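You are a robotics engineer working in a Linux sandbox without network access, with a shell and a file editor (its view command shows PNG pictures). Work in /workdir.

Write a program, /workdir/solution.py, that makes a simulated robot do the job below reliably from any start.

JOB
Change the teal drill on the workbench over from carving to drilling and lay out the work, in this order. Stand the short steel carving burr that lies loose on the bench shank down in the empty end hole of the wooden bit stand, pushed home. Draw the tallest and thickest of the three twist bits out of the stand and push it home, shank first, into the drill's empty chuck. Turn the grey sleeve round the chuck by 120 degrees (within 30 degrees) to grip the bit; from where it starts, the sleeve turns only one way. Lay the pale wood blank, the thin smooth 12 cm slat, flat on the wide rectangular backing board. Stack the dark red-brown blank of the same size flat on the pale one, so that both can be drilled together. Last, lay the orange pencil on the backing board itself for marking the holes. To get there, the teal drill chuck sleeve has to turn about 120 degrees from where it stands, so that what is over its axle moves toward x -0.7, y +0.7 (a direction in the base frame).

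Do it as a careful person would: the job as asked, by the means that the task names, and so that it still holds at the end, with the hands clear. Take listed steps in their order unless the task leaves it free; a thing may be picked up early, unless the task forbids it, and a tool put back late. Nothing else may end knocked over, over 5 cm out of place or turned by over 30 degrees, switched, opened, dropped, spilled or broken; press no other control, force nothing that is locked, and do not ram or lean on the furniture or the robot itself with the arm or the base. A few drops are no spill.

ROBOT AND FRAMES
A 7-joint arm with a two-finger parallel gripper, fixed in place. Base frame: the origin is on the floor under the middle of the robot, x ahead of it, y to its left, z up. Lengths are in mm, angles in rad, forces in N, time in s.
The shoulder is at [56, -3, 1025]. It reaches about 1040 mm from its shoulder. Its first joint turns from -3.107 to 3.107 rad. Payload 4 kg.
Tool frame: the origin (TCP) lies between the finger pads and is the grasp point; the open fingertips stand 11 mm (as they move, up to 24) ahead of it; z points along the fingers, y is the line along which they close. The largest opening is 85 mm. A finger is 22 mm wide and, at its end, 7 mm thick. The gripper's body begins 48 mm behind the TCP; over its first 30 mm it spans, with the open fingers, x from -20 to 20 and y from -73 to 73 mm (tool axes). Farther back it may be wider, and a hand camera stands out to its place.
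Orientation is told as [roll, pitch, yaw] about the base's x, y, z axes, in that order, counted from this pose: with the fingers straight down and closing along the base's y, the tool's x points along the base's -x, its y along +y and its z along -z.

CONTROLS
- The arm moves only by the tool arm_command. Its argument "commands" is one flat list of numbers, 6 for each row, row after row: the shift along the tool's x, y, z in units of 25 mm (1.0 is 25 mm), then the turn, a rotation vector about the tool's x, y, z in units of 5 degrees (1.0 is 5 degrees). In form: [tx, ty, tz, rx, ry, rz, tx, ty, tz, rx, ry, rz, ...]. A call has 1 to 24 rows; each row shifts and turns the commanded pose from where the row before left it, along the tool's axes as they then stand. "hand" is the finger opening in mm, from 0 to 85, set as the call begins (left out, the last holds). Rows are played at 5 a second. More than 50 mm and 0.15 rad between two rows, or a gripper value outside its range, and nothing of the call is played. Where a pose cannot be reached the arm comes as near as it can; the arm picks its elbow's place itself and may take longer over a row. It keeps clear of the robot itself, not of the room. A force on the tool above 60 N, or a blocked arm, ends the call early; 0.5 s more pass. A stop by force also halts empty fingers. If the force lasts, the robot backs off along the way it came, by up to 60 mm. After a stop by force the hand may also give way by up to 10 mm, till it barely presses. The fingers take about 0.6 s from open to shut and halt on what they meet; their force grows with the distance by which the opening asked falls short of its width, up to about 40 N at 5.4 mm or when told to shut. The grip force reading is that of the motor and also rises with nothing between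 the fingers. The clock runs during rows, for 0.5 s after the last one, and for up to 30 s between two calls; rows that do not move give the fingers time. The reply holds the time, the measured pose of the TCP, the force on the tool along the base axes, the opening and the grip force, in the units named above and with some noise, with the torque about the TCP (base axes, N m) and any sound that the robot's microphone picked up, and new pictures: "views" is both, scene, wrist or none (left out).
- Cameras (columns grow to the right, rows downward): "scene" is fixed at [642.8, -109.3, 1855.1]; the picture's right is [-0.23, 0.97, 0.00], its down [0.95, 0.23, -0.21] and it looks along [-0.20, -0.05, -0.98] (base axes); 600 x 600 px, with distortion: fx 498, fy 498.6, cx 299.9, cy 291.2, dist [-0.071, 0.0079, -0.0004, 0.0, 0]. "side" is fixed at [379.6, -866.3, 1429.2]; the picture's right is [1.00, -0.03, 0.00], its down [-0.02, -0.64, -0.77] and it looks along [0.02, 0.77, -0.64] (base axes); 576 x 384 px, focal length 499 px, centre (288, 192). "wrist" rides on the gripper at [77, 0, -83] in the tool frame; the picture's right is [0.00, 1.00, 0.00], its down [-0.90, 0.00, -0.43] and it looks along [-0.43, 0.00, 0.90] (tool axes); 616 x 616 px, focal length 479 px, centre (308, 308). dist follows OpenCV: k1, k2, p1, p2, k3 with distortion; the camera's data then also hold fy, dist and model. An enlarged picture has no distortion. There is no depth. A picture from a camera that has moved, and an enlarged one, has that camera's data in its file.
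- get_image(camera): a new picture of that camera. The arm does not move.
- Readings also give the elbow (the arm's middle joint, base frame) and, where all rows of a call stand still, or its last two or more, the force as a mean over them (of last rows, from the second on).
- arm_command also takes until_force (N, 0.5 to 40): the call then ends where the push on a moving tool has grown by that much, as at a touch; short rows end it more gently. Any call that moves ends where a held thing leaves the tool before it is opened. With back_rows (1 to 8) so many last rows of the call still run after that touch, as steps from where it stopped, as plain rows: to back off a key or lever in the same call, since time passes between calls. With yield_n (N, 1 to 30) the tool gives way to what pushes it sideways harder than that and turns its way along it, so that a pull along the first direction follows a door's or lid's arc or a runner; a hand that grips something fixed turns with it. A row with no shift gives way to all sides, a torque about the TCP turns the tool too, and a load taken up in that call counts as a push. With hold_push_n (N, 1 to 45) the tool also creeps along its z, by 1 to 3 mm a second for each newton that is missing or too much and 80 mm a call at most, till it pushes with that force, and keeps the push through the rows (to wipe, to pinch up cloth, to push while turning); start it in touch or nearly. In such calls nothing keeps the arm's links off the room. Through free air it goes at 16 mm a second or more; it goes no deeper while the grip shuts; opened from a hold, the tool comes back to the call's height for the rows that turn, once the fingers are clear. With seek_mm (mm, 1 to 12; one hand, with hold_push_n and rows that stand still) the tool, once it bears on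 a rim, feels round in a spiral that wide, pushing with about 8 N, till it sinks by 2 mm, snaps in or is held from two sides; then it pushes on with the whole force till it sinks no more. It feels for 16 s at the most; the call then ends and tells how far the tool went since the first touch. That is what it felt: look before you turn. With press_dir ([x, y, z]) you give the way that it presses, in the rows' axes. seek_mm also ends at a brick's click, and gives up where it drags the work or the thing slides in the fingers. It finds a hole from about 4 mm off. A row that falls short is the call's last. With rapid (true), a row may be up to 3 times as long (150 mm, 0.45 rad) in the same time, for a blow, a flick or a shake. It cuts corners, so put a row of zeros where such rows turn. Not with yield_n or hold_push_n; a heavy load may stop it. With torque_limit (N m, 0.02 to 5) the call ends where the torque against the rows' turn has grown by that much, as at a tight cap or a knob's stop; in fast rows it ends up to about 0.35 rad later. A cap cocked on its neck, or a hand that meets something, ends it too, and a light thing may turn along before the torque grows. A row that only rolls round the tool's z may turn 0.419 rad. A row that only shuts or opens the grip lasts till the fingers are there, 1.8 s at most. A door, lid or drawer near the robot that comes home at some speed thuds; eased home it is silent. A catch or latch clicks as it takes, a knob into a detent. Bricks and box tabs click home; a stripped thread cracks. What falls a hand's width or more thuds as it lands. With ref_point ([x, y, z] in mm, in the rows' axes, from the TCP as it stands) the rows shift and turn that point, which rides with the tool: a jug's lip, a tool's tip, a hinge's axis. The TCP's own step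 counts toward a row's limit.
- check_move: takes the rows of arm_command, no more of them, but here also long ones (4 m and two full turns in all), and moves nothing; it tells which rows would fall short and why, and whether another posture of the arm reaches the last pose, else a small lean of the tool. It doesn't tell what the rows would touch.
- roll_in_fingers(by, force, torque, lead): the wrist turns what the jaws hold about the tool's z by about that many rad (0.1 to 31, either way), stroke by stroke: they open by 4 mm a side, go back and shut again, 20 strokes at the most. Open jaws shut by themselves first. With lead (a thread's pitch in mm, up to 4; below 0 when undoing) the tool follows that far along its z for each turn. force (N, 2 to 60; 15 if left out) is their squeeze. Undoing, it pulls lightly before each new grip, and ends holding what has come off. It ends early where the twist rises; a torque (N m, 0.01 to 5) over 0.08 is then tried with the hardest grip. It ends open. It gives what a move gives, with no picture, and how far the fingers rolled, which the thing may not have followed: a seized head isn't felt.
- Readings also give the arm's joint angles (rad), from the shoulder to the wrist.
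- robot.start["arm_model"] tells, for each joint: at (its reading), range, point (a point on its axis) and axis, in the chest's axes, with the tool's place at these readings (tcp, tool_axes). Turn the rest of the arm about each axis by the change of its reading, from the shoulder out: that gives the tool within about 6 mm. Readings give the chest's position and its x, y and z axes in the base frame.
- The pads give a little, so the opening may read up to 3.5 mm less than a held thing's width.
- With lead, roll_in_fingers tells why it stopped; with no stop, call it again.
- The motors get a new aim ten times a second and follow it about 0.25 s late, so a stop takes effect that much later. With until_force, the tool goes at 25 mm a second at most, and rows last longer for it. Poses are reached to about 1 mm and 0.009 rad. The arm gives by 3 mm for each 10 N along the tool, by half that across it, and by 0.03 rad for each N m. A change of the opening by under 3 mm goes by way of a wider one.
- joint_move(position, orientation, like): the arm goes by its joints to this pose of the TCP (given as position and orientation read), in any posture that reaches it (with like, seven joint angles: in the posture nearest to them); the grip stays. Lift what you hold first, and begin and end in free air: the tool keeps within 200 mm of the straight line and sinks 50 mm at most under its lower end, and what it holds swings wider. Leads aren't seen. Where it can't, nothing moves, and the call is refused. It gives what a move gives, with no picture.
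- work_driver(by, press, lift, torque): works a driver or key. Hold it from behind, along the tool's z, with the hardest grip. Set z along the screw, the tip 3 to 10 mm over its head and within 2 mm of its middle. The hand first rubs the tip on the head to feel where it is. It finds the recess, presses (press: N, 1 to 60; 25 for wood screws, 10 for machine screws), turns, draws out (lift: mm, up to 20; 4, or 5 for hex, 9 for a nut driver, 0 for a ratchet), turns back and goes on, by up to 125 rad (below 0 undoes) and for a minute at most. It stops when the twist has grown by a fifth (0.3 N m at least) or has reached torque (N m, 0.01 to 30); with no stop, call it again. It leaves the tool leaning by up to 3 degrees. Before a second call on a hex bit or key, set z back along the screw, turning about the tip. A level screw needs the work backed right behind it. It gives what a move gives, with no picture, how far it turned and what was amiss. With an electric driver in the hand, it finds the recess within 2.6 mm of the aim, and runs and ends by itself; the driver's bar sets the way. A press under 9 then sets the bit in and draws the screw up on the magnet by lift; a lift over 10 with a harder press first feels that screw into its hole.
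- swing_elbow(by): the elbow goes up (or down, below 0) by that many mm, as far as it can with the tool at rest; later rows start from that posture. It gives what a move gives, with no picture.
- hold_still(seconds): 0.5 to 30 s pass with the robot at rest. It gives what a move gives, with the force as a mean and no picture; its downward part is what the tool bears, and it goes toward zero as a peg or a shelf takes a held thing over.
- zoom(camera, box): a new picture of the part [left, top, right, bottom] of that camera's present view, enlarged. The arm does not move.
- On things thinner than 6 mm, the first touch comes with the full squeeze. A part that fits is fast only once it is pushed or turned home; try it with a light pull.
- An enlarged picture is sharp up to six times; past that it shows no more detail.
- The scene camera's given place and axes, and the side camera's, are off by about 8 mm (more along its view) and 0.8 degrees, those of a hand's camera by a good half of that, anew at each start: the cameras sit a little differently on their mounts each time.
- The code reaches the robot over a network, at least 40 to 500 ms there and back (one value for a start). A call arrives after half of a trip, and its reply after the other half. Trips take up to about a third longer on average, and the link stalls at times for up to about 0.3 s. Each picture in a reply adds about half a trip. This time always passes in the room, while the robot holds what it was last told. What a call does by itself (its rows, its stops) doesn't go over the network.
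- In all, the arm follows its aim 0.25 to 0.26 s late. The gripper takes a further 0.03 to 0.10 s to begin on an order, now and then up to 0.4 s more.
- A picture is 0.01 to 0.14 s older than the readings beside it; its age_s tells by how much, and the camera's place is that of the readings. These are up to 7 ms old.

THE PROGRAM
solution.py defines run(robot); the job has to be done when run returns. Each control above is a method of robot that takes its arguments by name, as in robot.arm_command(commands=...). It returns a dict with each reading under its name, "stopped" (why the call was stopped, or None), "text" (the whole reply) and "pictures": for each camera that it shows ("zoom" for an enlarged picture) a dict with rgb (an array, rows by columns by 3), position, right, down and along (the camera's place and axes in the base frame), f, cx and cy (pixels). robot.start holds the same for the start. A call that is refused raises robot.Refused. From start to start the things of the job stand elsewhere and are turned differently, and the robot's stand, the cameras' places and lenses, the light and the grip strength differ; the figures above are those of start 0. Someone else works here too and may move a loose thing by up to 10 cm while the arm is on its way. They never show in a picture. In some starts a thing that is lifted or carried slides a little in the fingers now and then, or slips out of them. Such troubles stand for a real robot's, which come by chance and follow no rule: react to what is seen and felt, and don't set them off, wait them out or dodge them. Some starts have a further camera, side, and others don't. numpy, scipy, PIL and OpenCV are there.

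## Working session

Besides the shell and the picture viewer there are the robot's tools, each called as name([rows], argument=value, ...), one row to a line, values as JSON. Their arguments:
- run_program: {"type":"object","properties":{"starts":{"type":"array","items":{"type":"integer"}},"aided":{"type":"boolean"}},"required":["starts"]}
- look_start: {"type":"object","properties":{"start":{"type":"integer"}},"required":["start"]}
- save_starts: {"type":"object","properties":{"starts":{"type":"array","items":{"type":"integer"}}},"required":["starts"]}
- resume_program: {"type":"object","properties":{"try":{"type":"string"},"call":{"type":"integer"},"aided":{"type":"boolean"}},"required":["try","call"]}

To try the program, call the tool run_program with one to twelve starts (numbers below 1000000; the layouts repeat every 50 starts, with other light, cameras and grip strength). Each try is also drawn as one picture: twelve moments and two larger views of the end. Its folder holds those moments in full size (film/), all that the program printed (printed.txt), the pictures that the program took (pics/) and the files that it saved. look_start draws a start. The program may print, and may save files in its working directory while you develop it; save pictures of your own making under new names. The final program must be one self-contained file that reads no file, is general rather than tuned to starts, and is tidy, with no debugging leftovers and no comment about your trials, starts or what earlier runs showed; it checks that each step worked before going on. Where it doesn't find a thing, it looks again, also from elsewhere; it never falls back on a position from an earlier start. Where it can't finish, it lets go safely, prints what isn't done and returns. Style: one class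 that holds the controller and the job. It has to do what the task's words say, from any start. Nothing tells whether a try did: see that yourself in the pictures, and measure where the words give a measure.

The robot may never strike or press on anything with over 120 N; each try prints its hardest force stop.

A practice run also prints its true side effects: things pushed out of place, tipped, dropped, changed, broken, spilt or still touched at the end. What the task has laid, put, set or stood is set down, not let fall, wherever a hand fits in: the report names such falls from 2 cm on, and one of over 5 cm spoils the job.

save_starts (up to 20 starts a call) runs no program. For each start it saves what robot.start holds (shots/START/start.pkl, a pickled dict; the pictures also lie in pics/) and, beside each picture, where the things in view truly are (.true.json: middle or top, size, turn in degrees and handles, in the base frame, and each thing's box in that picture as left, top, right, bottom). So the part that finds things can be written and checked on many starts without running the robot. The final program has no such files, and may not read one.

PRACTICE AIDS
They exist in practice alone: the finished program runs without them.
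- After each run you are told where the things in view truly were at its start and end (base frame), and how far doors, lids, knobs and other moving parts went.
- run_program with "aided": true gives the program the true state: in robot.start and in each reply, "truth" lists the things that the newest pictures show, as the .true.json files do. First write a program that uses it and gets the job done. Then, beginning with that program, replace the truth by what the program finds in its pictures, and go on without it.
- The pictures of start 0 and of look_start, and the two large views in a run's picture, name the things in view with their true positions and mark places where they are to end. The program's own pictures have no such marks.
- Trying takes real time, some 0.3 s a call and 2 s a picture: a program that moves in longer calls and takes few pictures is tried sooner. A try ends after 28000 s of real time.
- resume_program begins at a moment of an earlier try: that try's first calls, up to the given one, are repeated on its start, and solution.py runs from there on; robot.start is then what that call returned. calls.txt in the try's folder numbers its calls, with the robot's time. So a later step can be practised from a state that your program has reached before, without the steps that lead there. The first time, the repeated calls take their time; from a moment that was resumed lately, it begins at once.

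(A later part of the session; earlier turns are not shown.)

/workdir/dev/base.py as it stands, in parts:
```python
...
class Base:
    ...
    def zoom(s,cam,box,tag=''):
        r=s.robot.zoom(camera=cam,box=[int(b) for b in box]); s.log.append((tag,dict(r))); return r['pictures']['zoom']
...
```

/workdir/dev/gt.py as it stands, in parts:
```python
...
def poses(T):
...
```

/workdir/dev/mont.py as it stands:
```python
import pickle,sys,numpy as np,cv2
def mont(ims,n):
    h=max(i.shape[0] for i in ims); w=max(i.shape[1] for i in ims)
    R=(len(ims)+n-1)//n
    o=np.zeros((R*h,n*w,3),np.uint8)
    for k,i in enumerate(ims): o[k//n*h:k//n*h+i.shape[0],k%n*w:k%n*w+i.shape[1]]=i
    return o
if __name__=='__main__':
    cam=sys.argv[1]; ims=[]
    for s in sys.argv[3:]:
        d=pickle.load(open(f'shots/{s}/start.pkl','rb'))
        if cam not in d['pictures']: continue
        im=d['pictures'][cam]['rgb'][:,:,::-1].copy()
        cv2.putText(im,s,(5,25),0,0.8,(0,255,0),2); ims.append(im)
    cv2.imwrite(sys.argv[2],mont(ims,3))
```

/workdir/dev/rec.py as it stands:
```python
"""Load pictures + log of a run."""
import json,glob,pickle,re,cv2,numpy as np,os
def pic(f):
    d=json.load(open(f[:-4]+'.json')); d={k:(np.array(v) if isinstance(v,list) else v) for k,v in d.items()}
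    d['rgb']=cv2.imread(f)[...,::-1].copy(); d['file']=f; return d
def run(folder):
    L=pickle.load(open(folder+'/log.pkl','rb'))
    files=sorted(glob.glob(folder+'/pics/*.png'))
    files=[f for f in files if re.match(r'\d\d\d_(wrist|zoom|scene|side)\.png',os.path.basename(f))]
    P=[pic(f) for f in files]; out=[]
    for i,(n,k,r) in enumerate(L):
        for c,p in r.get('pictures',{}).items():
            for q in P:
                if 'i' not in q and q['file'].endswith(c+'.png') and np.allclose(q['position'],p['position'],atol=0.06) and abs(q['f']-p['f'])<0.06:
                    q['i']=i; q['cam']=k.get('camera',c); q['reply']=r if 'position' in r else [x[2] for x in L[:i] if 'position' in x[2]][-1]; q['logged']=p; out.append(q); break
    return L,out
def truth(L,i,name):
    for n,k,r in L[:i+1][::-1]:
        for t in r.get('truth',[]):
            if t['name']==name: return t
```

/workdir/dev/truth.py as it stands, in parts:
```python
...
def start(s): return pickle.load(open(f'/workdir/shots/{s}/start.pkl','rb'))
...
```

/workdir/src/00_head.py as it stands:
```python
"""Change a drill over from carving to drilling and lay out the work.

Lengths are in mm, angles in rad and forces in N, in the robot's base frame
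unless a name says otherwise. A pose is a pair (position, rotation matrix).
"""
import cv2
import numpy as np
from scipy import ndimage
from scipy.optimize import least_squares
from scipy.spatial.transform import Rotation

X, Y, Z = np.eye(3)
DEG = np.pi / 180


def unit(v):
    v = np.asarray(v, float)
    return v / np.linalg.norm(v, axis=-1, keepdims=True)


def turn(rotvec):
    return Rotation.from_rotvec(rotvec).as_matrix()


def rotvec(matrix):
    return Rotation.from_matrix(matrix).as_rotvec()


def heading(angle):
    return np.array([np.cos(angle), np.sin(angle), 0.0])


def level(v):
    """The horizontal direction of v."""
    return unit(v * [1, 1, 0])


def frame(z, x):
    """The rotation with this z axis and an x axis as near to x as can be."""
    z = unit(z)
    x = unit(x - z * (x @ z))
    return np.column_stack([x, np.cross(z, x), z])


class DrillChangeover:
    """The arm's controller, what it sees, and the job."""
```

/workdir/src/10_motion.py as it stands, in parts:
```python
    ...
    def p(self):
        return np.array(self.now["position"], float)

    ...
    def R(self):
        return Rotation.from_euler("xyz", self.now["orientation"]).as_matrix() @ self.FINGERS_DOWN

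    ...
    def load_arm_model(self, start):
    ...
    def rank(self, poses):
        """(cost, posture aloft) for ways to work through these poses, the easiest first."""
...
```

View /tmp/v/a.png

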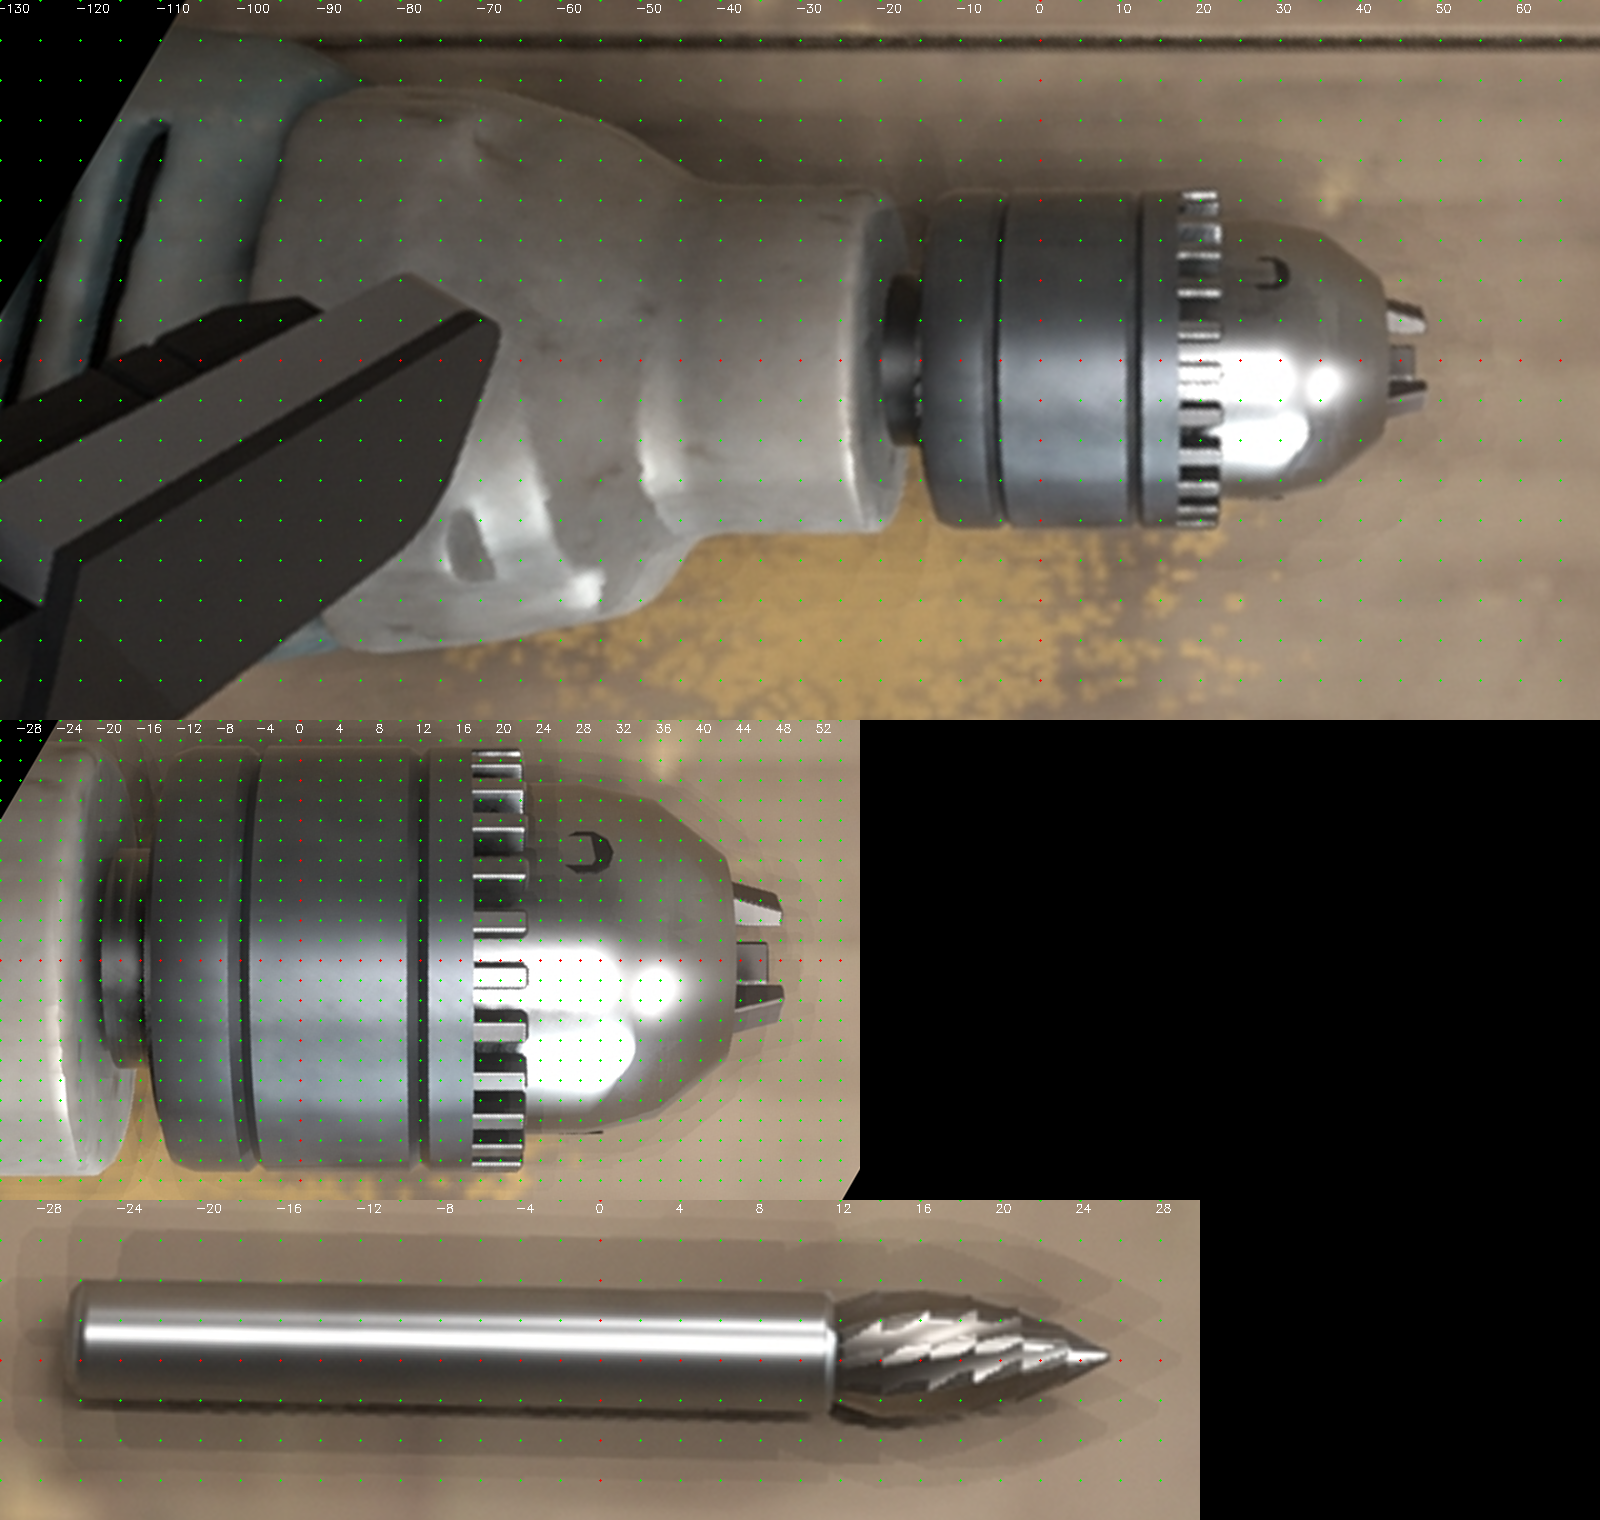

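```bash
cd /workdir; cat > /tmp/t.py <<'E'
import sys; sys.path.insert(0,'/workdir/dev')
import numpy as np,truth,gt
exec(open('/workdir/src/00_head.py').read()+open('/workdir/src/10_motion.py').read())
SZ=dict(pale=(120,45),dark=(120,45),pencil=(140,8),board=(360,130),stand=(125,50))
def dist(P,c,a,L,W):
    d=P-c; return np.hypot(np.maximum(abs(d@heading(a))-L/2,0),np.maximum(abs(d@heading(a+np.pi/2))-W/2,0))
for s in range(40):
    G=gt.poses(truth.truth(s)); st=truth.start(s); me=DrillChangeover(); me.now=st; me.load_arm_model(st); me.bench=800; me.load_balls=np.zeros((0,4))
    B,a0=G['board']; u=heading(a0); v=heading(a0+np.pi/2); d=me.shoulder-B
    txt=f'{s:2d} sh({d@u:5.0f},{d@v:4.0f}) '
    for k in ('pale','dark','pencil'):
        c,a=G[k]; L,W=SZ[k]; P=np.array([c+heading(a)*x+heading(a+np.pi/2)*y for x in (-11,0,11) for y in (-W/2,W/2)])
        g=min((dist(P,*G[o],*SZ[o]).min(),o) for o in SZ if o!=k)
        ok=[]
        for lean in (0,10,20,30,40,50):
          for off in (0,20,40):
            for sg in (1,-1):
                e=heading(a)*sg; R=frame(-Z*np.cos(lean*DEG)+e*np.sin(lean*DEG),e); p=c*[1,1,0]+Z*806-R[:,2]*22-e*off
                if me.rank([(p+Z*80,R),(p,R)]): ok.append((lean+off,lean,off))
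        rad=np.degrees(np.arccos(abs(level(c-me.shoulder)@heading(a))))
        txt+=f'| {k} r{np.hypot(*(c-me.shoulder)[:2]):4.0f} a{rad:3.0f} gap{g[0]:4.0f} {g[1][:5]:5s} st{dist(c,*G["stand"],*SZ["stand"]):4.0f} {str(min(ok)[1:]) if ok else "NONE":8s}'
    print(txt)
E
python3 /tmp/t.py
```

```text
 0 sh( -358, 567) | pale r 354 a 76 gap 108 stand st 125 (0, 0)  | dark r 675 a 84 gap  83 board st 394 (0, 0)  | pencil r 547 a 11 gap  71 board st 200 (0, 0)  
 1 sh( -358, 567) | pale r 289 a 16 gap 114 stand st 135 (0, 0)  | dark r 570 a 60 gap  45 board st 220 (0, 0)  | pencil r 387 a 33 gap 178 dark  st 239 (0, 0)  
 2 sh( -390, 610) | pale r 492 a 53 gap 140 dark  st 249 (0, 0)  | dark r 715 a 23 gap  80 penci st 406 (10, 0) | pencil r 853 a 49 gap  65 dark  st 512 (50, 0) 
 3 sh( -390, 660) | pale r 474 a 68 gap  62 dark  st  89 (0, 0)  | dark r 581 a 22 gap  81 penci st 187 (0, 0)  | pencil r 668 a 39 gap  40 dark  st 290 (0, 0)  
 4 sh(  190, 610) | pale r 503 a 83 gap  84 board st 148 (0, 0)  | dark r 449 a  1 gap  63 penci st 371 (0, 0)  | pencil r 586 a 13 gap  44 board st 446 (0, 0)  
 5 sh( -440, 610) | pale r 571 a  9 gap  80 penci st 137 (0, 0)  | dark r 718 a 77 gap  54 penci st 392 (20, 0) | pencil r 647 a 83 gap  68 dark  st 272 (0, 0)  
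 6 sh( -440, 560) | pale r 373 a 28 gap  89 dark  st 144 (0, 0)  | dark r 506 a 46 gap  80 pale  st 200 (0, 0)  | pencil r 841 a 34 gap 139 board st 502 (30, 0) 
 7 sh( -440, 560) | pale r 535 a 82 gap  36 stand st  61 (0, 0)  | dark r 730 a 15 gap  60 board st 370 (10, 0) | pencil r 836 a 75 gap  90 dark  st 511 NONE    
 8 sh( -440, 560) | pale r 623 a 86 gap  64 board st 240 (0, 0)  | dark r 649 a 65 gap 104 pale  st 387 (0, 0)  | pencil r 756 a 67 gap  75 dark  st 409 (30, 0) 
 9 sh( -390, 610) | pale r 406 a 75 gap 128 stand st 142 (0, 0)  | dark r 714 a 39 gap 146 board st 427 (10, 0) | pencil r 593 a 67 gap  49 board st 151 (0, 0)  
10 sh( -390, 610) | pale r 567 a 62 gap  81 penci st 207 (0, 0)  | dark r 654 a  1 gap 145 pale  st 429 (0, 0)  | pencil r 720 a 49 gap  53 board st 348 (10, 0) 
11 sh( -390, 610) | pale r 400 a 86 gap  81 dark  st 134 (0, 0)  | dark r 552 a 41 gap 108 pale  st 207 (0, 0)  | pencil r 701 a 79 gap  67 board st 340 (0, 0)  
12 sh( -390, 610) | pale r 481 a 37 gap  91 penci st 139 (0, 0)  | dark r 688 a 24 gap 179 board st 427 (0, 0)  | pencil r 571 a 59 gap  42 pale  st 120 (0, 0)  
13 sh( -440, 610) | pale r 387 a 19 gap 106 stand st 121 (0, 0)  | dark r 731 a 14 gap 133 penci st 427 (10, 0) | pencil r 592 a 40 gap 106 dark  st 268 (0, 0)  
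14 sh( -390, 660) | pale r 518 a  8 gap  70 stand st  94 (0, 0)  | dark r 739 a 86 gap 111 penci st 414 NONE    | pencil r 580 a  0 gap 121 pale  st 243 (0, 0)  
15 sh( -390, 560) | pale r 531 a 78 gap  39 stand st  64 (0, 0)  | dark r 404 a 47 gap  46 stand st  71 (0, 0)  | pencil r 733 a 51 gap  50 board st 406 (10, 0) 
16 sh( -390, 610) | pale r 399 a 17 gap  97 stand st 115 (0, 0)  | dark r 537 a 77 gap 112 penci st 209 (0, 0)  | pencil r 711 a 54 gap  52 board st 336 (10, 0) 
17 sh( -390, 610) | pale r 431 a 67 gap  37 stand st  60 (0, 0)  | dark r 551 a 50 gap 191 pale  st 290 (0, 0)  | pencil r 798 a 85 gap 198 board st 524 NONE    
18 sh( -390, 610) | pale r 454 a 39 gap  69 dark  st 159 (0, 0)  | dark r 609 a 15 gap  60 board st 216 (0, 0)  | pencil r 638 a 17 gap 140 dark  st 369 (0, 0)  
19 sh( -390, 560) | pale r 385 a 61 gap  89 stand st 113 (0, 0)  | dark r 557 a 31 gap  64 board st 188 (0, 0)  | pencil r 655 a  5 gap 226 board st 441 (0, 0)  
20 sh( -390, 560) | pale r 478 a 72 gap  69 stand st  81 (0, 0)  | dark r 552 a 30 gap  80 pale  st 240 (0, 0)  | pencil r 666 a 42 gap  82 dark  st 391 (0, 0)  
21 sh( -358, 618) | pale r 416 a 89 gap  43 stand st  68 (0, 0)  | dark r 542 a 55 gap 109 penci st 224 (0, 0)  | pencil r 667 a 58 gap  95 board st 345 (0, 0)  
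22 sh( -390, 610) | pale r 393 a 23 gap  54 stand st  77 (0, 0)  | dark r 446 a 62 gap 153 pale  st 181 (0, 0)  | pencil r 650 a 80 gap 180 dark  st 399 (0, 0)  
23 sh( -390, 560) | pale r 333 a 22 gap 100 stand st 125 (0, 0)  | dark r 525 a 55 gap  72 penci st 218 (0, 0)  | pencil r 666 a 38 gap  49 board st 316 (0, 0)  
24 sh( -390, 610) | pale r 365 a  6 gap 110 dark  st 138 (0, 0)  | dark r 482 a 28 gap 134 pale  st 253 (0, 0)  | pencil r 695 a 12 gap 148 dark  st 417 (0, 0)  
25 sh( -390, 610) | pale r 462 a 28 gap  41 stand st  62 (0, 0)  | dark r 540 a 56 gap  27 penci st 282 (0, 0)  | pencil r 460 a 13 gap  69 dark  st 198 (0, 0)  
26 sh( -440, 610) | pale r 626 a 66 gap  75 stand st  99 (0, 0)  | dark r 392 a 43 gap 115 stand st 129 (0, 0)  | pencil r 632 a 45 gap 185 board st 308 (0, 0)  
27 sh( -390, 560) | pale r 403 a 26 gap  74 dark  st 108 (0, 0)  | dark r 500 a 13 gap  76 pale  st 248 (0, 0)  | pencil r 630 a 68 gap  73 dark  st 382 (0, 0)  
28 sh( -390, 610) | pale r 440 a 40 gap  56 stand st  78 (0, 0)  | dark r 568 a 41 gap  56 penci st 324 (0, 0)  | pencil r 645 a 41 gap  58 dark  st 406 (0, 0)  
29 sh( -358, 618) | pale r 342 a 26 gap 108 stand st 131 (0, 0)  | dark r 661 a 62 gap  58 board st 314 (0, 0)  | pencil r 503 a 23 gap 127 dark  st 265 (0, 0)  
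30 sh( -440, 610) | pale r 439 a 75 gap 113 dark  st 149 (0, 0)  | dark r 587 a 81 gap  87 pale  st 242 (0, 0)  | pencil r 830 a 76 gap 190 board st 510 NONE    
31 sh( -390, 610) | pale r 423 a 67 gap 124 dark  st 169 (0, 0)  | dark r 589 a 55 gap  40 board st 154 (0, 0)  | pencil r 717 a 59 gap 238 board st 487 (10, 0) 
32 sh( -358, 567) | pale r 395 a 76 gap 113 dark  st 143 (0, 0)  | dark r 556 a 86 gap  69 board st 227 (0, 0)  | pencil r 744 a 48 gap 100 board st 463 (20, 0) 
33 sh( -358, 567) | pale r 291 a 50 gap  98 stand st 123 (0, 0)  | dark r 538 a 41 gap  51 penci st 309 (0, 0)  | pencil r 678 a 13 gap  73 dark  st 408 (0, 0)  
34 sh( -358, 618) | pale r 624 a 73 gap  75 board st 273 (0, 0)  | dark r 620 a 49 gap  79 pale  st 397 (0, 0)  | pencil r 815 a 32 gap  98 board st 482 (30, 0) 
35 sh( -390, 660) | pale r 492 a 60 gap 113 stand st 128 (0, 0)  | dark r 695 a 52 gap  18 board st 236 (0, 0)  | pencil r 762 a 10 gap 142 board st 433 (20, 0) 
36 sh( -450, 600) | pale r 515 a 27 gap  40 stand st  64 (0, 0)  | dark r 639 a 45 gap 136 board st 283 (0, 0)  | pencil r 893 a  3 gap 119 board st 506 (40, 0) 
37 sh( -440, 610) | pale r 410 a 43 gap  37 stand st  62 (0, 0)  | dark r 825 a 28 gap  76 board st 448 (30, 0) | pencil r 784 a 43 gap 131 dark  st 512 (20, 0) 
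38 sh( -440, 610) | pale r 432 a 24 gap  70 stand st  83 (0, 0)  | dark r 587 a 72 gap 168 board st 259 (0, 0)  | pencil r 792 a 48 gap 158 dark  st 464 (30, 0) 
39 sh( -400, 500) | pale r 455 a 78 gap 105 penci st 261 (0, 0)  | dark r 296 a 78 gap  92 stand st 115 (0, 0)  | pencil r 652 a  3 gap 119 board st 384 (0, 0)  
```

```bash
cd /workdir; cat > src/20_vision.py <<'E'

    # ------------------------------------------------------------------ pictures

    def taken(self, reply, camera):
        """A picture, with its colours as logarithms and the part that no finger hides."""
        picture = dict(reply["pictures"][camera], hand=None if camera == "scene" else self.R)
        picture["tone"] = np.log(picture["rgb"].astype(np.float32) + 8) @ self.OPPONENTS
        picture["clear"] = np.ones(picture["rgb"].shape[:2], np.float32)
        if camera != "scene":
            half = self.now["width"] / 2
            for side in (1, -1):
                finger = np.array([[x, side * (half + y), z] for x in (-12, 12) for y, z in
                                   ((0.5, self.tip(2 * half) + 1), (9, self.tip(2 * half) + 1), (25, 10), (25, -45), (0.5, -45))])
                corners = self.project(picture, self.p + finger @ self.R.T)
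                cv2.fillConvexPoly(picture["clear"], cv2.convexHull(corners.astype(np.int32)), 0)
        return picture

    def snap(self, camera="wrist"):
        return self.taken(self.robot.get_image(camera=camera), camera)

    def enlarge(self, picture, place, size):
        """A new, enlarged wrist picture of so many mm round a place in this one."""
        side = picture["rgb"].shape[0]
        half = np.clip(picture["f"] * size / 2 / np.linalg.norm(place - self.eye(picture)[0]), 52, side / 2)
        x, y = np.clip(self.project(picture, place), half, side - half)
        box = [int(edge) for edge in (x - half, y - half, x + half, y + half)]
        return self.taken(self.robot.zoom(camera="wrist", box=box), "zoom")

    def eye(self, picture):
        """The camera's pose, corrected for how the hand camera sits on its mount."""
        axes = np.column_stack([picture["right"], picture["down"], picture["along"]])
        if picture["hand"] is None:
            return picture["position"], axes
        shift, spin = self.mount.reshape(2, 3) @ picture["hand"].T
        return picture["position"] + shift, turn(spin / 300) @ axes

    def project(self, picture, points):
        position, axes = self.eye(picture)
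        local = (points - position) @ axes
        xy = local[..., :2] / np.maximum(local[..., 2:], 1)
        if "dist" in picture:
            r2 = np.minimum((xy ** 2).sum(-1, keepdims=True), 2)
            xy = xy * (1 + picture["dist"][0] * r2 + picture["dist"][1] * r2 ** 2)
        return xy * picture["f"] + [picture["cx"] - 0.5, picture["cy"] - 0.5]

    def on_bench(self, picture, pixels):
        position, axes = self.eye(picture)
        xy = (pixels - [picture["cx"] - 0.5, picture["cy"] - 0.5]) / picture["f"]
        rays = np.c_[xy, np.ones(len(xy))] @ axes.T
        return position + rays * (self.bench - position[2]) / rays[:, 2:]

    def sample(self, picture, layer, points):
        """The values of a layer of the picture at a 2D array of places."""
        return cv2.remap(layer, self.project(picture, points).astype(np.float32), None, cv2.INTER_LINEAR)

    def grid(self, middle, reach, pitch, height=0.0):
        x, y = np.meshgrid(*[np.arange(-reach, reach + pitch / 2, pitch)] * 2)
        return np.dstack([x + middle[0], y + middle[1], np.full(x.shape, self.bench + height)])

    def calibrate(self, pictures, middle):
        """Find the camera's seat and the bench's height that make the wood grain agree between views."""
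        for pitch, levels in ((1.5, 2), (0.7, 1), (0.7, 0)):
            grid = self.grid(middle, 260, pitch)
            plans, masks, pairs = [], [], []
            for picture in pictures:
                grey = self.sample(picture, picture["tone"], grid)[..., 0]
                grain = blur(grey, 1.2) - blur(grey, 5)
                plans.append(np.uint8(np.clip(128 + 50 * grain / np.sqrt(blur(grain ** 2, 10) + 1e-5), 0, 255)))
                masks.append(ndimage.minimum_filter(self.sample(picture, picture["clear"], grid) > 0.9, 31))
            for a, b in zip(*np.triu_indices(len(pictures), 1)):
                spots = cv2.goodFeaturesToTrack(plans[a], 120, 0.05, 12, mask=np.uint8(masks[a] & masks[b]),
                                                blockSize=15)
                if spots is None:
                    continue
                moved, found, error = cv2.calcOpticalFlowPyrLK(plans[a], plans[b], spots, None,
                                                               winSize=(27, 27), maxLevel=levels)
                good = (found[:, 0] > 0) & (error[:, 0] < 24)
                pairs.append([(pictures[i], self.project(pictures[i], grid[0, 0] + pitch * xy[good, 0] @ [X, Y]))
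                              for i, xy in ((a, spots), (b, moved))])

            def misses(values):
                self.mount, self.bench = values[:6], values[6]
                pixels = np.concatenate([(self.project(b[0], self.on_bench(*a)) - b[1]).ravel() for a, b in pairs])
                return np.r_[pixels / (1 + (pixels / pitch * 1.5) ** 2) ** 0.35, self.mount / 3]

            misses(least_squares(misses, np.r_[self.mount, self.bench], diff_step=None).x)

    # ------------------------------------------------------------ finding things

    def edges(self, tone, faint):
        """Edge strength (0 to 1) times the cosine and sine of twice the edge's normal, and the gradient."""
        gx, gy = (cv2.Sobel(tone * np.float32([1, 2, 2]), -1, *order) / 8 for order in ((1, 0), (0, 1)))
        xx, yy, xy = (gx * gx).sum(-1), (gy * gy).sum(-1), (gx * gy).sum(-1)
        return np.dstack([xx - yy, 2 * xy]) / (xx + yy + faint ** 2)[..., None], np.sqrt(xx + yy)

    def against_bench(self, picture, grid, window):
        """Colours on a grid as shares of the bench's colour round there."""
        middle = len(grid) // 2
        coarser = np.linalg.norm(np.diff(self.project(picture, grid[middle, middle:middle + 2]), axis=0))
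        rgb = blur(picture["rgb"].astype(np.float32) + 8, 0.3 * coarser)
        bench = np.median(rgb[::8, ::8][picture["clear"][::8, ::8] > 0], axis=0)
        clear = self.sample(picture, picture["clear"], grid)[..., None] > 0.99
        plan = np.where(clear, self.sample(picture, rgb, grid), bench) / bench
        for bright in (1, 0):       # a channel that is burnt out follows the next one
            burnt = plan[..., bright] * bench[bright] > 245
            plan[burnt, bright] = plan[burnt, bright:bright + 2].max(-1)
        step = max(1, int(window / 9))
        around = ndimage.median_filter(plan[step // 2::step, step // 2::step], (9, 9, 1))
        around = cv2.resize(around, plan.shape[:2])
        light = around.mean(-1, keepdims=True)
        shares = plan / np.clip(light, 0.55, 1.6) / np.clip(around / light, 0.97, 1.03)
        return (shares - 1) @ self.OPPONENTS, clear

    def search(self, picture, name, middle, reach):
        """(score, pose) of the places in a picture that look most like a thing, the best first."""
        height, parts = self.LOOKS[name]
        length, width = sum(part[0] for part in parts), parts[-1][1]
        pitch = np.clip(width / 15, 2, 4)
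        grid = self.grid(middle, reach, pitch, height)
        tone, clear = self.against_bench(picture, grid, (3 * width + 40) / pitch)
        edges, rough = self.edges(tone, 0.025)
        look, edges, size = np.dstack([tone, rough]) * clear, edges * clear, len(grid)
        finds = []
        for angle in np.arange(0, np.pi * (1 if parts[0] == parts[-1] else 2), 3 * pitch / min(length, 18 * width)):
            warp = cv2.getRotationMatrix2D(((size - 1) / 2,) * 2, angle / DEG, 1)
            colours = cv2.warpAffine(look, warp, (size, size))
            across = cv2.warpAffine(edges @ np.float32([np.cos(2 * angle), np.sin(2 * angle)]), warp, (size, size))
            boxes = {}

            def box(colour, long, wide, x, y):
                key = colour, int(long / pitch) | 1, int(wide / pitch) | 1
                if key not in boxes and colour:
                    usual, spread = np.float32(self.COLOURS[colour])
                    off = (cv2.blur(colours, key[1:]) - usual) / spread
                    boxes[key] = 1 / (1 + off ** 2 @ np.full(4, 0.25, np.float32))
                elif key not in boxes:
                    boxes[key] = cv2.blur(across, key[1:])
                return np.roll(boxes[key], (-round(y / pitch), -round(x / pitch)), (0, 1))

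            inside, outside, rim, x = [], [], [], -length / 2
            for long, wide, colour in parts:
                inside.append(box(colour, 0.8 * long, 0.7 * wide, x + long / 2, 0))
                for side in (1, -1):
                    outside.append(box("bench", long, 10, x + long / 2, side * (wide / 2 + 12)))
                    rim.append(-box(None, long, 0, x + long / 2, side * wide / 2))
                x += long
            for side in (1, -1) if parts[0] == parts[-1] else (1,):
                outside.append(box("bench", 16, 0.7 * width, side * (length / 2 + 18), 0))
                if width > 40:
                    rim.append(box(None, 0, 0.8 * width, side * length / 2, 0))
            score = (np.min(inside, 0) + np.mean(inside, 0)) / 2 * np.mean(outside, 0) * np.mean(rim, 0)
            for row, column in np.argwhere((score == cv2.dilate(score, np.ones((15, 15)))) & (score > 0.08)):
                place = grid[0, 0] + pitch * (cv2.invertAffineTransform(warp) @ [column, row, 1]) @ [X, Y]
                finds.append((score[row, column], (place, turn(Z * angle))))
        best = []
        for score, pose in sorted(finds, key=lambda find: -find[0]):
            if len(best) < 4 and all(np.linalg.norm(pose[0] - other[0]) > 50 for _, other in best):
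                best.append((score, pose))
        return best

    def outline(self, name, eye):
        """The lines that a thing shows to an eye, all in the thing's frame (x along it)."""
        arc = np.linspace(-1, 1, 13)[:, None]
        if name in self.SLABS:
            corners = self.SLABS[name] * np.array([[1, 1, 0], [-1, 1, 0], [-1, -1, 0], [1, -1, 0]]) / 2
            lines = [np.linspace(corners[i - 1], corners[i], 17) for i in range(4)]
            ring = self.HOLE_RADIUS * (np.cos(np.pi * arc) * X + np.sin(np.pi * arc) * Y)
            return lines + [ring + X * x for x in self.HOLES if name == "stand"]
        profile, rings = self.ROUNDS[name]
        near = unit(eye * [0, 1, 1])
        side = np.cross(X, near)
        x = np.linspace(profile[0][0], profile[-1][0], 41)[:, None]
        r = np.interp(x, *np.transpose(profile))
        cos = np.clip((r - np.gradient(r, x[:, 0], axis=0) * (eye[0] - x) * -1) / (eye @ near), -1, 1)
        lines = [x * X + r * (cos * near + sign * np.sqrt(1 - cos ** 2) * side) for sign in (1, -1)]
        return lines + [x * X + r * (np.cos(1.2 * arc) * near + np.sin(1.2 * arc) * side) for x, r in rings]

    def fit(self, pictures, name, pose, spread):
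        """Shift and turn a thing till its outline lies on the pictures' edges. Returns (score, pose).

        The spread tells how unsure the pose is: mm along, then degrees about, the thing's axes.
        """
        spread = np.array(spread) * [1, 1, 1, DEG, DEG, DEG]
        sharp = [np.dstack([self.edges(blur(picture["tone"], 0.8), 0.03)[0], np.ones_like(picture["clear"])])
                 * cv2.erode(picture["clear"], np.ones((5, 5)))[..., None] for picture in pictures]
        draws, mean, scatter = np.random.default_rng(0), np.zeros(6), np.eye(6)
        best = pose
        for softness in (4, 2, 1):
            layers = [blur(layer, softness) for layer in sharp]
            outlines = [self.outline(name, (self.eye(picture)[0] - best[0]) @ best[1]) for picture in pictures]
            for _ in range(5):
                values = mean + draws.standard_normal((700, 6)) @ np.linalg.cholesky(scatter).T
                places = pose[0] + (values * spread)[:, :3] @ pose[1].T
                turns = pose[1] @ turn((values * spread)[:, 3:])
                agree, seen = 0, 0
                for picture, layer, lines in zip(pictures, layers, outlines):
                    ends = np.concatenate([np.stack([line[:-1], line[1:]]) for line in lines], 1)
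                    weights = np.concatenate([np.full(len(line) - 1, 1 / (len(line) - 1)) for line in lines])
                    a, b = (self.project(picture, places[:, None] + end @ turns.transpose(0, 2, 1)) for end in ends)
                    normal = 2 * np.arctan2(*(b - a).transpose(2, 0, 1)[::-1])
                    found = cv2.remap(layer, np.float32(a + b) / 2, None, cv2.INTER_LINEAR)
                    agree -= (found[..., 0] * np.cos(normal) + found[..., 1] * np.sin(normal)) @ weights / len(lines)
                    seen += found[..., 2] @ weights / len(lines)
                scores = agree / np.maximum(seen, 0.4 * len(pictures))
                elite = np.argsort(0.004 * (values ** 2).sum(1) - scores)[:50]
                mean, scatter = values[elite].mean(0), 1.5 * np.cov(values[elite].T) + 1e-4 * np.eye(6)
                best = pose[0] + pose[1] @ (mean * spread)[:3], pose[1] @ turn((mean * spread)[3:])
        return scores[elite].mean(), best

    def stub(self, picture, foot, way):
        """How far a thin rod is seen to stand out from a place, about along a direction."""
        lengths = np.arange(0, 90, 0.5)
        side = unit(np.cross(way, foot - self.eye(picture)[0]))
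        lines = foot + lengths[:, None] * (way + np.arange(-8, 9)[:, None, None] * DEG * side)
        left, middle, right = (self.sample(picture, blur(picture["tone"], 1.5), lines + side * y) for y in (-5.5, 0, 5.5))
        contrast = np.minimum(*(np.linalg.norm((middle - beside) * [1, 2, 2], axis=-1) for beside in (left, right)))
        gain = np.cumsum(np.minimum(contrast / 0.2, 1) - 0.6, axis=1)
        return lengths[gain.max(0).argmax()]
E
cat > src/05_things.py <<'E'

    # Brightness, redness and yellowness from red, green and blue.
    OPPONENTS = np.float32([[1 / 3, 1, 0], [1 / 3, -1, 1], [1 / 3, 0, -1]])
    # Usual value and spread of these, against the bench's wood, and of the roughness.
    COLOURS = {
        "bench": ((-0.03, 0, 0, 0.03), (0.25, 0.03, 0.03, 0.05)),
        "board": ((0.08, 0, 0.03, 0.02), (0.08, 0.03, 0.025, 0.03)),
        "pale": ((0.21, 0.02, 0.08, 0.035), (0.12, 0.06, 0.04, 0.03)),
        "dark": ((-0.18, 0.14, 0.05, 0.025), (0.12, 0.03, 0.04, 0.03)),
        "stand": ((-0.19, 0.05, 0.06, 0.095), (0.15, 0.025, 0.03, 0.03)),
        "orange": ((0.05, 0.05, 0.25, 0.2), (0.2, 0.08, 0.09, 0.12)),
        "steel": ((-0.04, -0.065, -0.095, 0.21), (0.25, 0.03, 0.04, 0.1)),
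        "sleeve": ((-0.35, -0.085, -0.115, 0.14), (0.15, 0.03, 0.04, 0.08)),
        "gearbox": ((0.25, -0.12, -0.16, 0.09), (0.2, 0.04, 0.05, 0.06)),
        "teal": ((-0.05, -0.14, -0.12, 0.12), (0.15, 0.04, 0.04, 0.06)),
    }
    # Things from above: the height of their outline, and their parts (length, width, colour).
    LOOKS = {
        "board": (22, [(120, 130, "board")] * 3),
        "pale blank": (18, [(40, 45, "pale")] * 3),
        "dark blank": (18, [(40, 45, "dark")] * 3),
        "stand": (34, [(42, 50, "stand")] * 3),
        "pencil": (3.5, [(44, 8, "orange")] * 3),
        "burr": (3, [(24, 6, "steel")] * 2),
        "bit": (3, [(32, 6, "steel")] * 3),
        "drill": (35, [(40, 74, "teal"), (40, 66, "gearbox"), (30, 44, "gearbox"), (36, 42, "sleeve"), (16, 31, "steel")]),
    }
    SLABS = {"board": (360, 130, 22), "pale blank": (120, 45, 18), "dark blank": (120, 45, 18), "stand": (125, 50, 34)}
    # Round things: their profile (place along, radius), and the rings that show on them.
    ROUNDS = {
        "burr": ([(-26, 3), (12, 3), (15, 3.3), (19, 2.8), (23, 1.4), (26, 0)], [(-26, 2.7), (12, 2.8)]),
        "bit": ([(-49, 3), (47, 3), (49, 0)], [(-49, 2.7), (-15, 3)]),
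        "shank": ([(-49, 3), (-15, 3)], [(-49, 2.7), (-15, 3)]),
        "pencil": ([(-70, 3.8), (54, 3.8), (70, 0.5)], [(-70, 3.6)]),
        "drill": ([(-1, 21.5), (24, 21.5), (31, 21), (65, 21), (66, 17.2), (72, 17), (78, 15.8), (85, 10)],
                  [(38.7, 20.6), (55, 20.6)]),
    }
    HOLES = (-42, -14, 14, 42)
    HOLE_RADIUS = 4.5
    HOLE_DEPTH = 26.0

    def tip(self, opening):
        """How far the fingertips stand ahead of the TCP."""
        return np.interp(opening, [25, 55, 70, 85], [24, 20.2, 16.5, 11])
E
python3 - <<'E'
s=open('/workdir/src/00_head.py').read()
if 'def blur' not in s:
    s=s.replace('''class DrillChangeover:''','''def blur(layer, sigma):
    return cv2.GaussianBlur(layer, (0, 0), max(sigma, 0.01))


class DrillChangeover:''')
open('/workdir/src/00_head.py','w').write(s)
E
cat > dev/off.py <<'E'
"""Offline harness: the class without a robot."""
import sys,glob,time,pickle; sys.path.insert(0,'/workdir/dev')
import rec,gt,truth
from mont import mont
exec(''.join(open(f).read() for f in sorted(glob.glob('/workdir/src/*.py'))))
np.set_printoptions(precision=2,suppress=True,linewidth=200); cv2.setNumThreads(1)
def make(start):
    me=DrillChangeover.__new__(DrillChangeover); me.now=start; me.load_arm_model(start); me.bench=800.; me.mount=np.zeros(6); me.load_balls=np.zeros((0,4)); me.things={}; return me
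def take(me,p):
    me.now=p['reply']; cam='scene' if p['cam']=='scene' else 'wrist'; return me.taken({'pictures':{cam:p}},cam)
def draw(me,pic,name,pose,im=None,col=(0,255,0)):
    im=(pic['rgb'][...,::-1]*(.6+.4*pic['clear'][...,None])).astype(np.uint8).copy() if im is None else im
    for l in me.outline(name,(me.eye(pic)[0]-pose[0])@pose[1]):
        for x,y in me.project(pic,pose[0]+l@pose[1].T): cv2.circle(im,(int(round(x*16)),int(round(y*16))),12,col,-1,cv2.LINE_AA,4)
    return im
def err(pose,c,a,sym=True):
    R=turn(Z*a); d=np.degrees(np.arctan2(*(R.T@pose[1][:,0])[1::-1])); d=(d+90)%180-90 if sym else d
    return np.r_[R.T@(pose[0]-c),d,np.degrees(np.arcsin(pose[1][2,0]))]
E
cat > /tmp/t.py <<'E'
import sys; sys.path.insert(0,'/workdir/dev')
from off import *
ims=[]; C={}
for s in (0,3,6,36,39):
    L,P=rec.run(f'/workdir/runs/009_start{s}'); me=make(L[0][2]); G=gt.poses(truth.truth(s))
    W=[take(me,p) for p in P if 'wrist' in p['file']]; Zs=[take(me,p) for p in P if 'zoom' in p['file']]
    t=time.time(); me.bench=815.; me.calibrate(W[1:9],(G['stand'][0]+G['burr'][0])/2); print(s,me.mount,me.bench,time.time()-t); C[s]=me.mount,me.bench
    t=time.time(); f=me.search(W[1],'stand',G['stand'][0],150); print(' stand',[round(x[0],2) for x in f],err(f[0][1],*G['stand']),time.time()-t)
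    t=time.time(); sc,pose=me.fit(W[1:7],'stand',f[0][1],(3,3,2,0,0,2)); print('   fit',sc,err(pose,*G['stand']),time.time()-t); ims.append(draw(me,W[3],'stand',pose))
    for w in W[1:7]: print('   stubs',[me.stub(w,pose[0]+pose[1][:,0]*x,Z) for x in me.HOLES],end='')
    c,a=G['chuck']; c=c-heading(a)*43
    f=me.search(W[7],'drill',c,150); print('\n drill',[round(x[0],2) for x in f],err(f[0][1],c,a,False))
    sc,pose=me.fit([W[7]],'drill',f[0][1],(3,3,0,0,0,3)); print('   fit',sc,err(pose,c,a,False))
    sc,pose=me.fit([W[7],Zs[0]],'drill',pose,(1,1,1,0,0,1)); print('   fit',sc,err(pose,c,a,False)); ims.append(draw(me,Zs[0],'drill',pose))
    f=me.search(W[8],'burr',G['burr'][0],120); print(' burr',[round(x[0],2) for x in f],err(f[0][1],*G['burr']))
    fs=[me.fit([W[8]],'burr',(f[0][1][0],f[0][1][1]@turn(Z*np.pi*k)),(3,2,0,0,0,4)) for k in (0,1)]
    for sc,pose in fs: print('   fit',sc,err(pose,*G['burr'],False))
    fs=[me.fit([Zs[1]],'burr',pose,(1.5,.5,0,0,0,1)) for _,pose in fs]
    for sc,pose in fs: print('   fit',sc,err(pose,*G['burr'],False))
    ims.append(draw(me,Zs[1],'burr',max(fs,key=lambda f:f[0])[1]))
cv2.imwrite('/tmp/v/a.png',mont(ims[:9],3)); pickle.dump(C,open('/tmp/C.pkl','wb'))
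E
python3 /tmp/t.py
```

```text
0 [-0.35  5.84  7.45 -0.14  0.91  0.42] 800.9821650235424 3.7211763858795166
 stand [np.float32(0.56), np.float32(0.12), np.float32(0.1), np.float32(0.09)] [ 0.03 -3.33  0.98  0.47  0.  ] 0.09347748756408691
   fit 0.5785713779916457 [-0.23 -0.19 -0.03  0.14  0.  ] 1.404231309890747
   stubs [np.float64(61.0), np.float64(89.5), np.float64(89.5), np.float64(51.0)]   stubs [np.float64(82.5), np.float64(89.5), np.float64(84.5), np.float64(65.0)]   stubs [np.float64(26.0), np.float64(74.0), np.float64(63.5), np.float64(52.5)]   stubs [np.float64(89.5), np.float64(89.5), np.float64(89.5), np.float64(56.0)]   stubs [np.float64(89.5), np.float64(89.5), np.float64(89.5), np.float64(56.5)]   stubs [np.float64(46.0), np.float64(74.0), np.float64(87.0), np.float64(89.5)]
 drill [np.float32(0.11), np.float32(0.09)] [ 4.99 -3.    0.98  1.05  0.  ]
   fit 0.572508280467462 [-0.76 -0.03  0.98 -0.16  0.  ]
   fit 0.5488274757112825 [-0.5  -0.14  0.15 -0.19  0.  ]
 burr [np.float32(0.72), np.float32(0.32), np.float32(0.18), np.float32(0.15)] [-2.   -0.11  0.98  3.08  0.  ]
   fit 0.5407775545931262 [-0.18  0.68  0.98  0.91  0.  ]
   fit 0.1797363738804399 [  -1.92   -2.63    0.98 -165.29    0.  ]
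   fit 0.562705266192656 [-0.16  0.69  0.98  1.15  0.  ]
   fit 0.1154659643027696 [  -1.71   -2.32    0.98 -164.53    0.  ]
3 [-3.21  1.37 -1.58  0.45  1.67  4.01] 800.8725904073751 3.344456911087036
 stand [np.float32(0.52), np.float32(0.19), np.float32(0.13), np.float32(0.1)] [0.   0.   0.87 0.   0.  ] 0.09047079086303711
   fit 0.5803548986748244 [-0.19  0.34 -0.23  0.02  0.  ] 1.5482258796691895
   stubs [np.float64(44.0), np.float64(89.5), np.float64(89.5), np.float64(38.5)]   stubs [np.float64(89.5), np.float64(86.5), np.float64(84.5), np.float64(63.5)]   stubs [np.float64(23.0), np.float64(73.5), np.float64(64.0), np.float64(82.5)]   stubs [np.float64(51.0), np.float64(89.5), np.float64(89.5), np.float64(56.5)]   stubs [np.float64(89.5), np.float64(89.5), np.float64(89.5), np.float64(56.5)]   stubs [np.float64(44.5), np.float64(74.5), np.float64(89.5), np.float64(89.5)]
 drill [np.float32(0.12), np.float32(0.1)] [-5.33  0.87  0.87  0.    0.  ]
   fit 0.5607941652544561 [-0.58  0.37  0.87  0.11  0.  ]
   fit 0.6487591473871143 [ 0.48  0.52 -0.55 -0.07  0.  ]
 burr [np.float32(0.64), np.float32(0.15), np.float32(0.13), np.float32(0.13)] [ 0.    0.    0.87 -2.06  0.  ]
   fit 0.5534273033361123 [0.16 0.05 0.87 0.41 0.  ]
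   fit 0.15459636984930303 [  0.43   2.55   0.87 171.77   0.  ]
   fit 0.6070845310824089 [0.13 0.51 0.87 0.64 0.  ]
   fit 0.09161217237623077 [  1.     2.61   0.87 171.05   0.  ]
6 [ 2.69  2.43  0.62  2.43 -3.05  1.79] 801.1632518545115 3.16749906539917
 stand [np.float32(0.51), np.float32(0.12), np.float32(0.08)] [0.   0.   1.16 0.   0.  ] 0.09036517143249512
   fit 0.5951297651678596 [ 0.27 -0.19 -0.1  -0.04  0.  ] 1.520975112915039
   stubs [np.float64(89.5), np.float64(89.5), np.float64(89.5), np.float64(47.0)]   stubs [np.float64(89.5), np.float64(73.5), np.float64(63.0), np.float64(52.5)]   stubs [np.float64(21.5), np.float64(73.5), np.float64(64.0), np.float64(54.0)]   stubs [np.float64(89.5), np.float64(89.5), np.float64(89.5), np.float64(56.0)]   stubs [np.float64(87.0), np.float64(89.5), np.float64(89.5), np.float64(58.0)]   stubs [np.float64(46.0), np.float64(74.0), np.float64(89.5), np.float64(89.5)]
 drill [np.float32(0.11), np.float32(0.1)] [ 2.98  0.73  1.16 -2.57  0.  ]
   fit 0.5918726496035192 [ 0.73  0.1   1.16 -0.11  0.  ]
   fit 0.5984176338114232 [ 0.8   0.06  0.13 -0.11  0.  ]
 burr [np.float32(0.69), np.float32(0.22), np.float32(0.16), np.float32(0.16)] [-2.07 -1.93  1.16 -2.06  0.  ]
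   fit 0.5781161835724137 [-0.26 -0.37  1.16  0.54  0.  ]
   fit 0.1933448691926025 [  1.14   2.85   1.16 169.24   0.  ]
   fit 0.5679316424138825 [-0.47 -0.4   1.16  1.1   0.  ]
   fit 0.1288277985638854 [  0.78   3.38   1.16 169.04   0.  ]
36 [-0.54  3.76  6.52  1.84 -0.43  0.2 ] 800.7992748103069 3.2905514240264893
 stand [np.float32(0.49), np.float32(0.26), np.float32(0.09), np.float32(0.08)] [ 0.06 -3.33  0.8   0.95  0.  ] 0.08958315849304199
   fit 0.6022566258995796 [ 0.06  0.   -0.25  0.08  0.  ] 1.5483393669128418
   stubs [np.float64(60.5), np.float64(89.5), np.float64(89.5), np.float64(51.5)]   stubs [np.float64(89.5), np.float64(80.0), np.float64(73.5), np.float64(53.5)]   stubs [np.float64(22.0), np.float64(73.5), np.float64(64.5), np.float64(53.5)]   stubs [np.float64(89.0), np.float64(89.5), np.float64(89.5), np.float64(57.5)]   stubs [np.float64(71.5), np.float64(89.5), np.float64(89.5), np.float64(58.0)]   stubs [np.float64(46.5), np.float64(74.5), np.float64(89.5), np.float64(66.5)]
 drill [np.float32(0.11), np.float32(0.09)] [ 0.87  1.2   0.8  -0.1   0.  ]
   fit 0.6087049018714553 [ 0.58 -0.27  0.8   0.19  0.  ]
   fit 0.5663835404507745 [ 0.03 -0.31  0.31  0.14  0.  ]
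 burr [np.float32(0.65), np.float32(0.17), np.float32(0.15), np.float32(0.14)] [-1.96 -2.04  0.8   1.05  0.  ]
   fit 0.6070847209839579 [-0.24 -0.08  0.8   0.71  0.  ]
   fit 0.18766320992906763 [  -0.55   -3.74    0.8  -167.05    0.  ]
   fit 0.5895261863971465 [-0.26  0.4   0.8   0.79  0.  ]
   fit 0.14365926031123596 [  -0.26   -3.56    0.8  -167.15    0.  ]
39 [-3.54  6.32  6.16  0.87 -0.7  -2.77] 800.405867803647 3.246802568435669
 stand [np.float32(0.52), np.float32(0.11)] [ 0.06 -3.33  0.41  0.95  0.  ] 0.09104204177856445
   fit 0.5816758804562742 [ 0.31  0.01 -0.51  0.09  0.  ] 1.556865930557251
   stubs [np.float64(58.5), np.float64(89.5), np.float64(89.5), np.float64(47.5)]   stubs [np.float64(89.5), np.float64(73.0), np.float64(63.0), np.float64(53.5)]   stubs [np.float64(21.5), np.float64(74.5), np.float64(89.5), np.float64(54.5)]   stubs [np.float64(89.5), np.float64(89.5), np.float64(89.5), np.float64(57.5)]   stubs [np.float64(89.5), np.float64(89.5), np.float64(89.5), np.float64(58.0)]   stubs [np.float64(46.0), np.float64(74.5), np.float64(89.5), np.float64(89.0)]
 drill [np.float32(0.24)] [-3.31 -0.74  0.41 -2.29  0.  ]
   fit 0.5525461547622851 [-0.15  0.18  0.41 -0.49  0.  ]
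   fit 0.5502652544721625 [-0.01  0.12 -0.41 -0.41  0.  ]
 burr [np.float32(0.54), np.float32(0.18), np.float32(0.17), np.float32(0.16)] [ 3.98 -0.43  0.41 -6.11  0.  ]
   fit 0.400193955848003 [ 0.3   0.9   0.41 -3.82  0.  ]
   fit 0.18967006108130413 [  1.41   1.68   0.41 173.48   0.  ]
   fit 0.4264643933806719 [ 0.09  0.92  0.41 -3.51  0.  ]
   fit 0.1221232518291854 [  0.86   1.52   0.41 174.11   0.  ]
```

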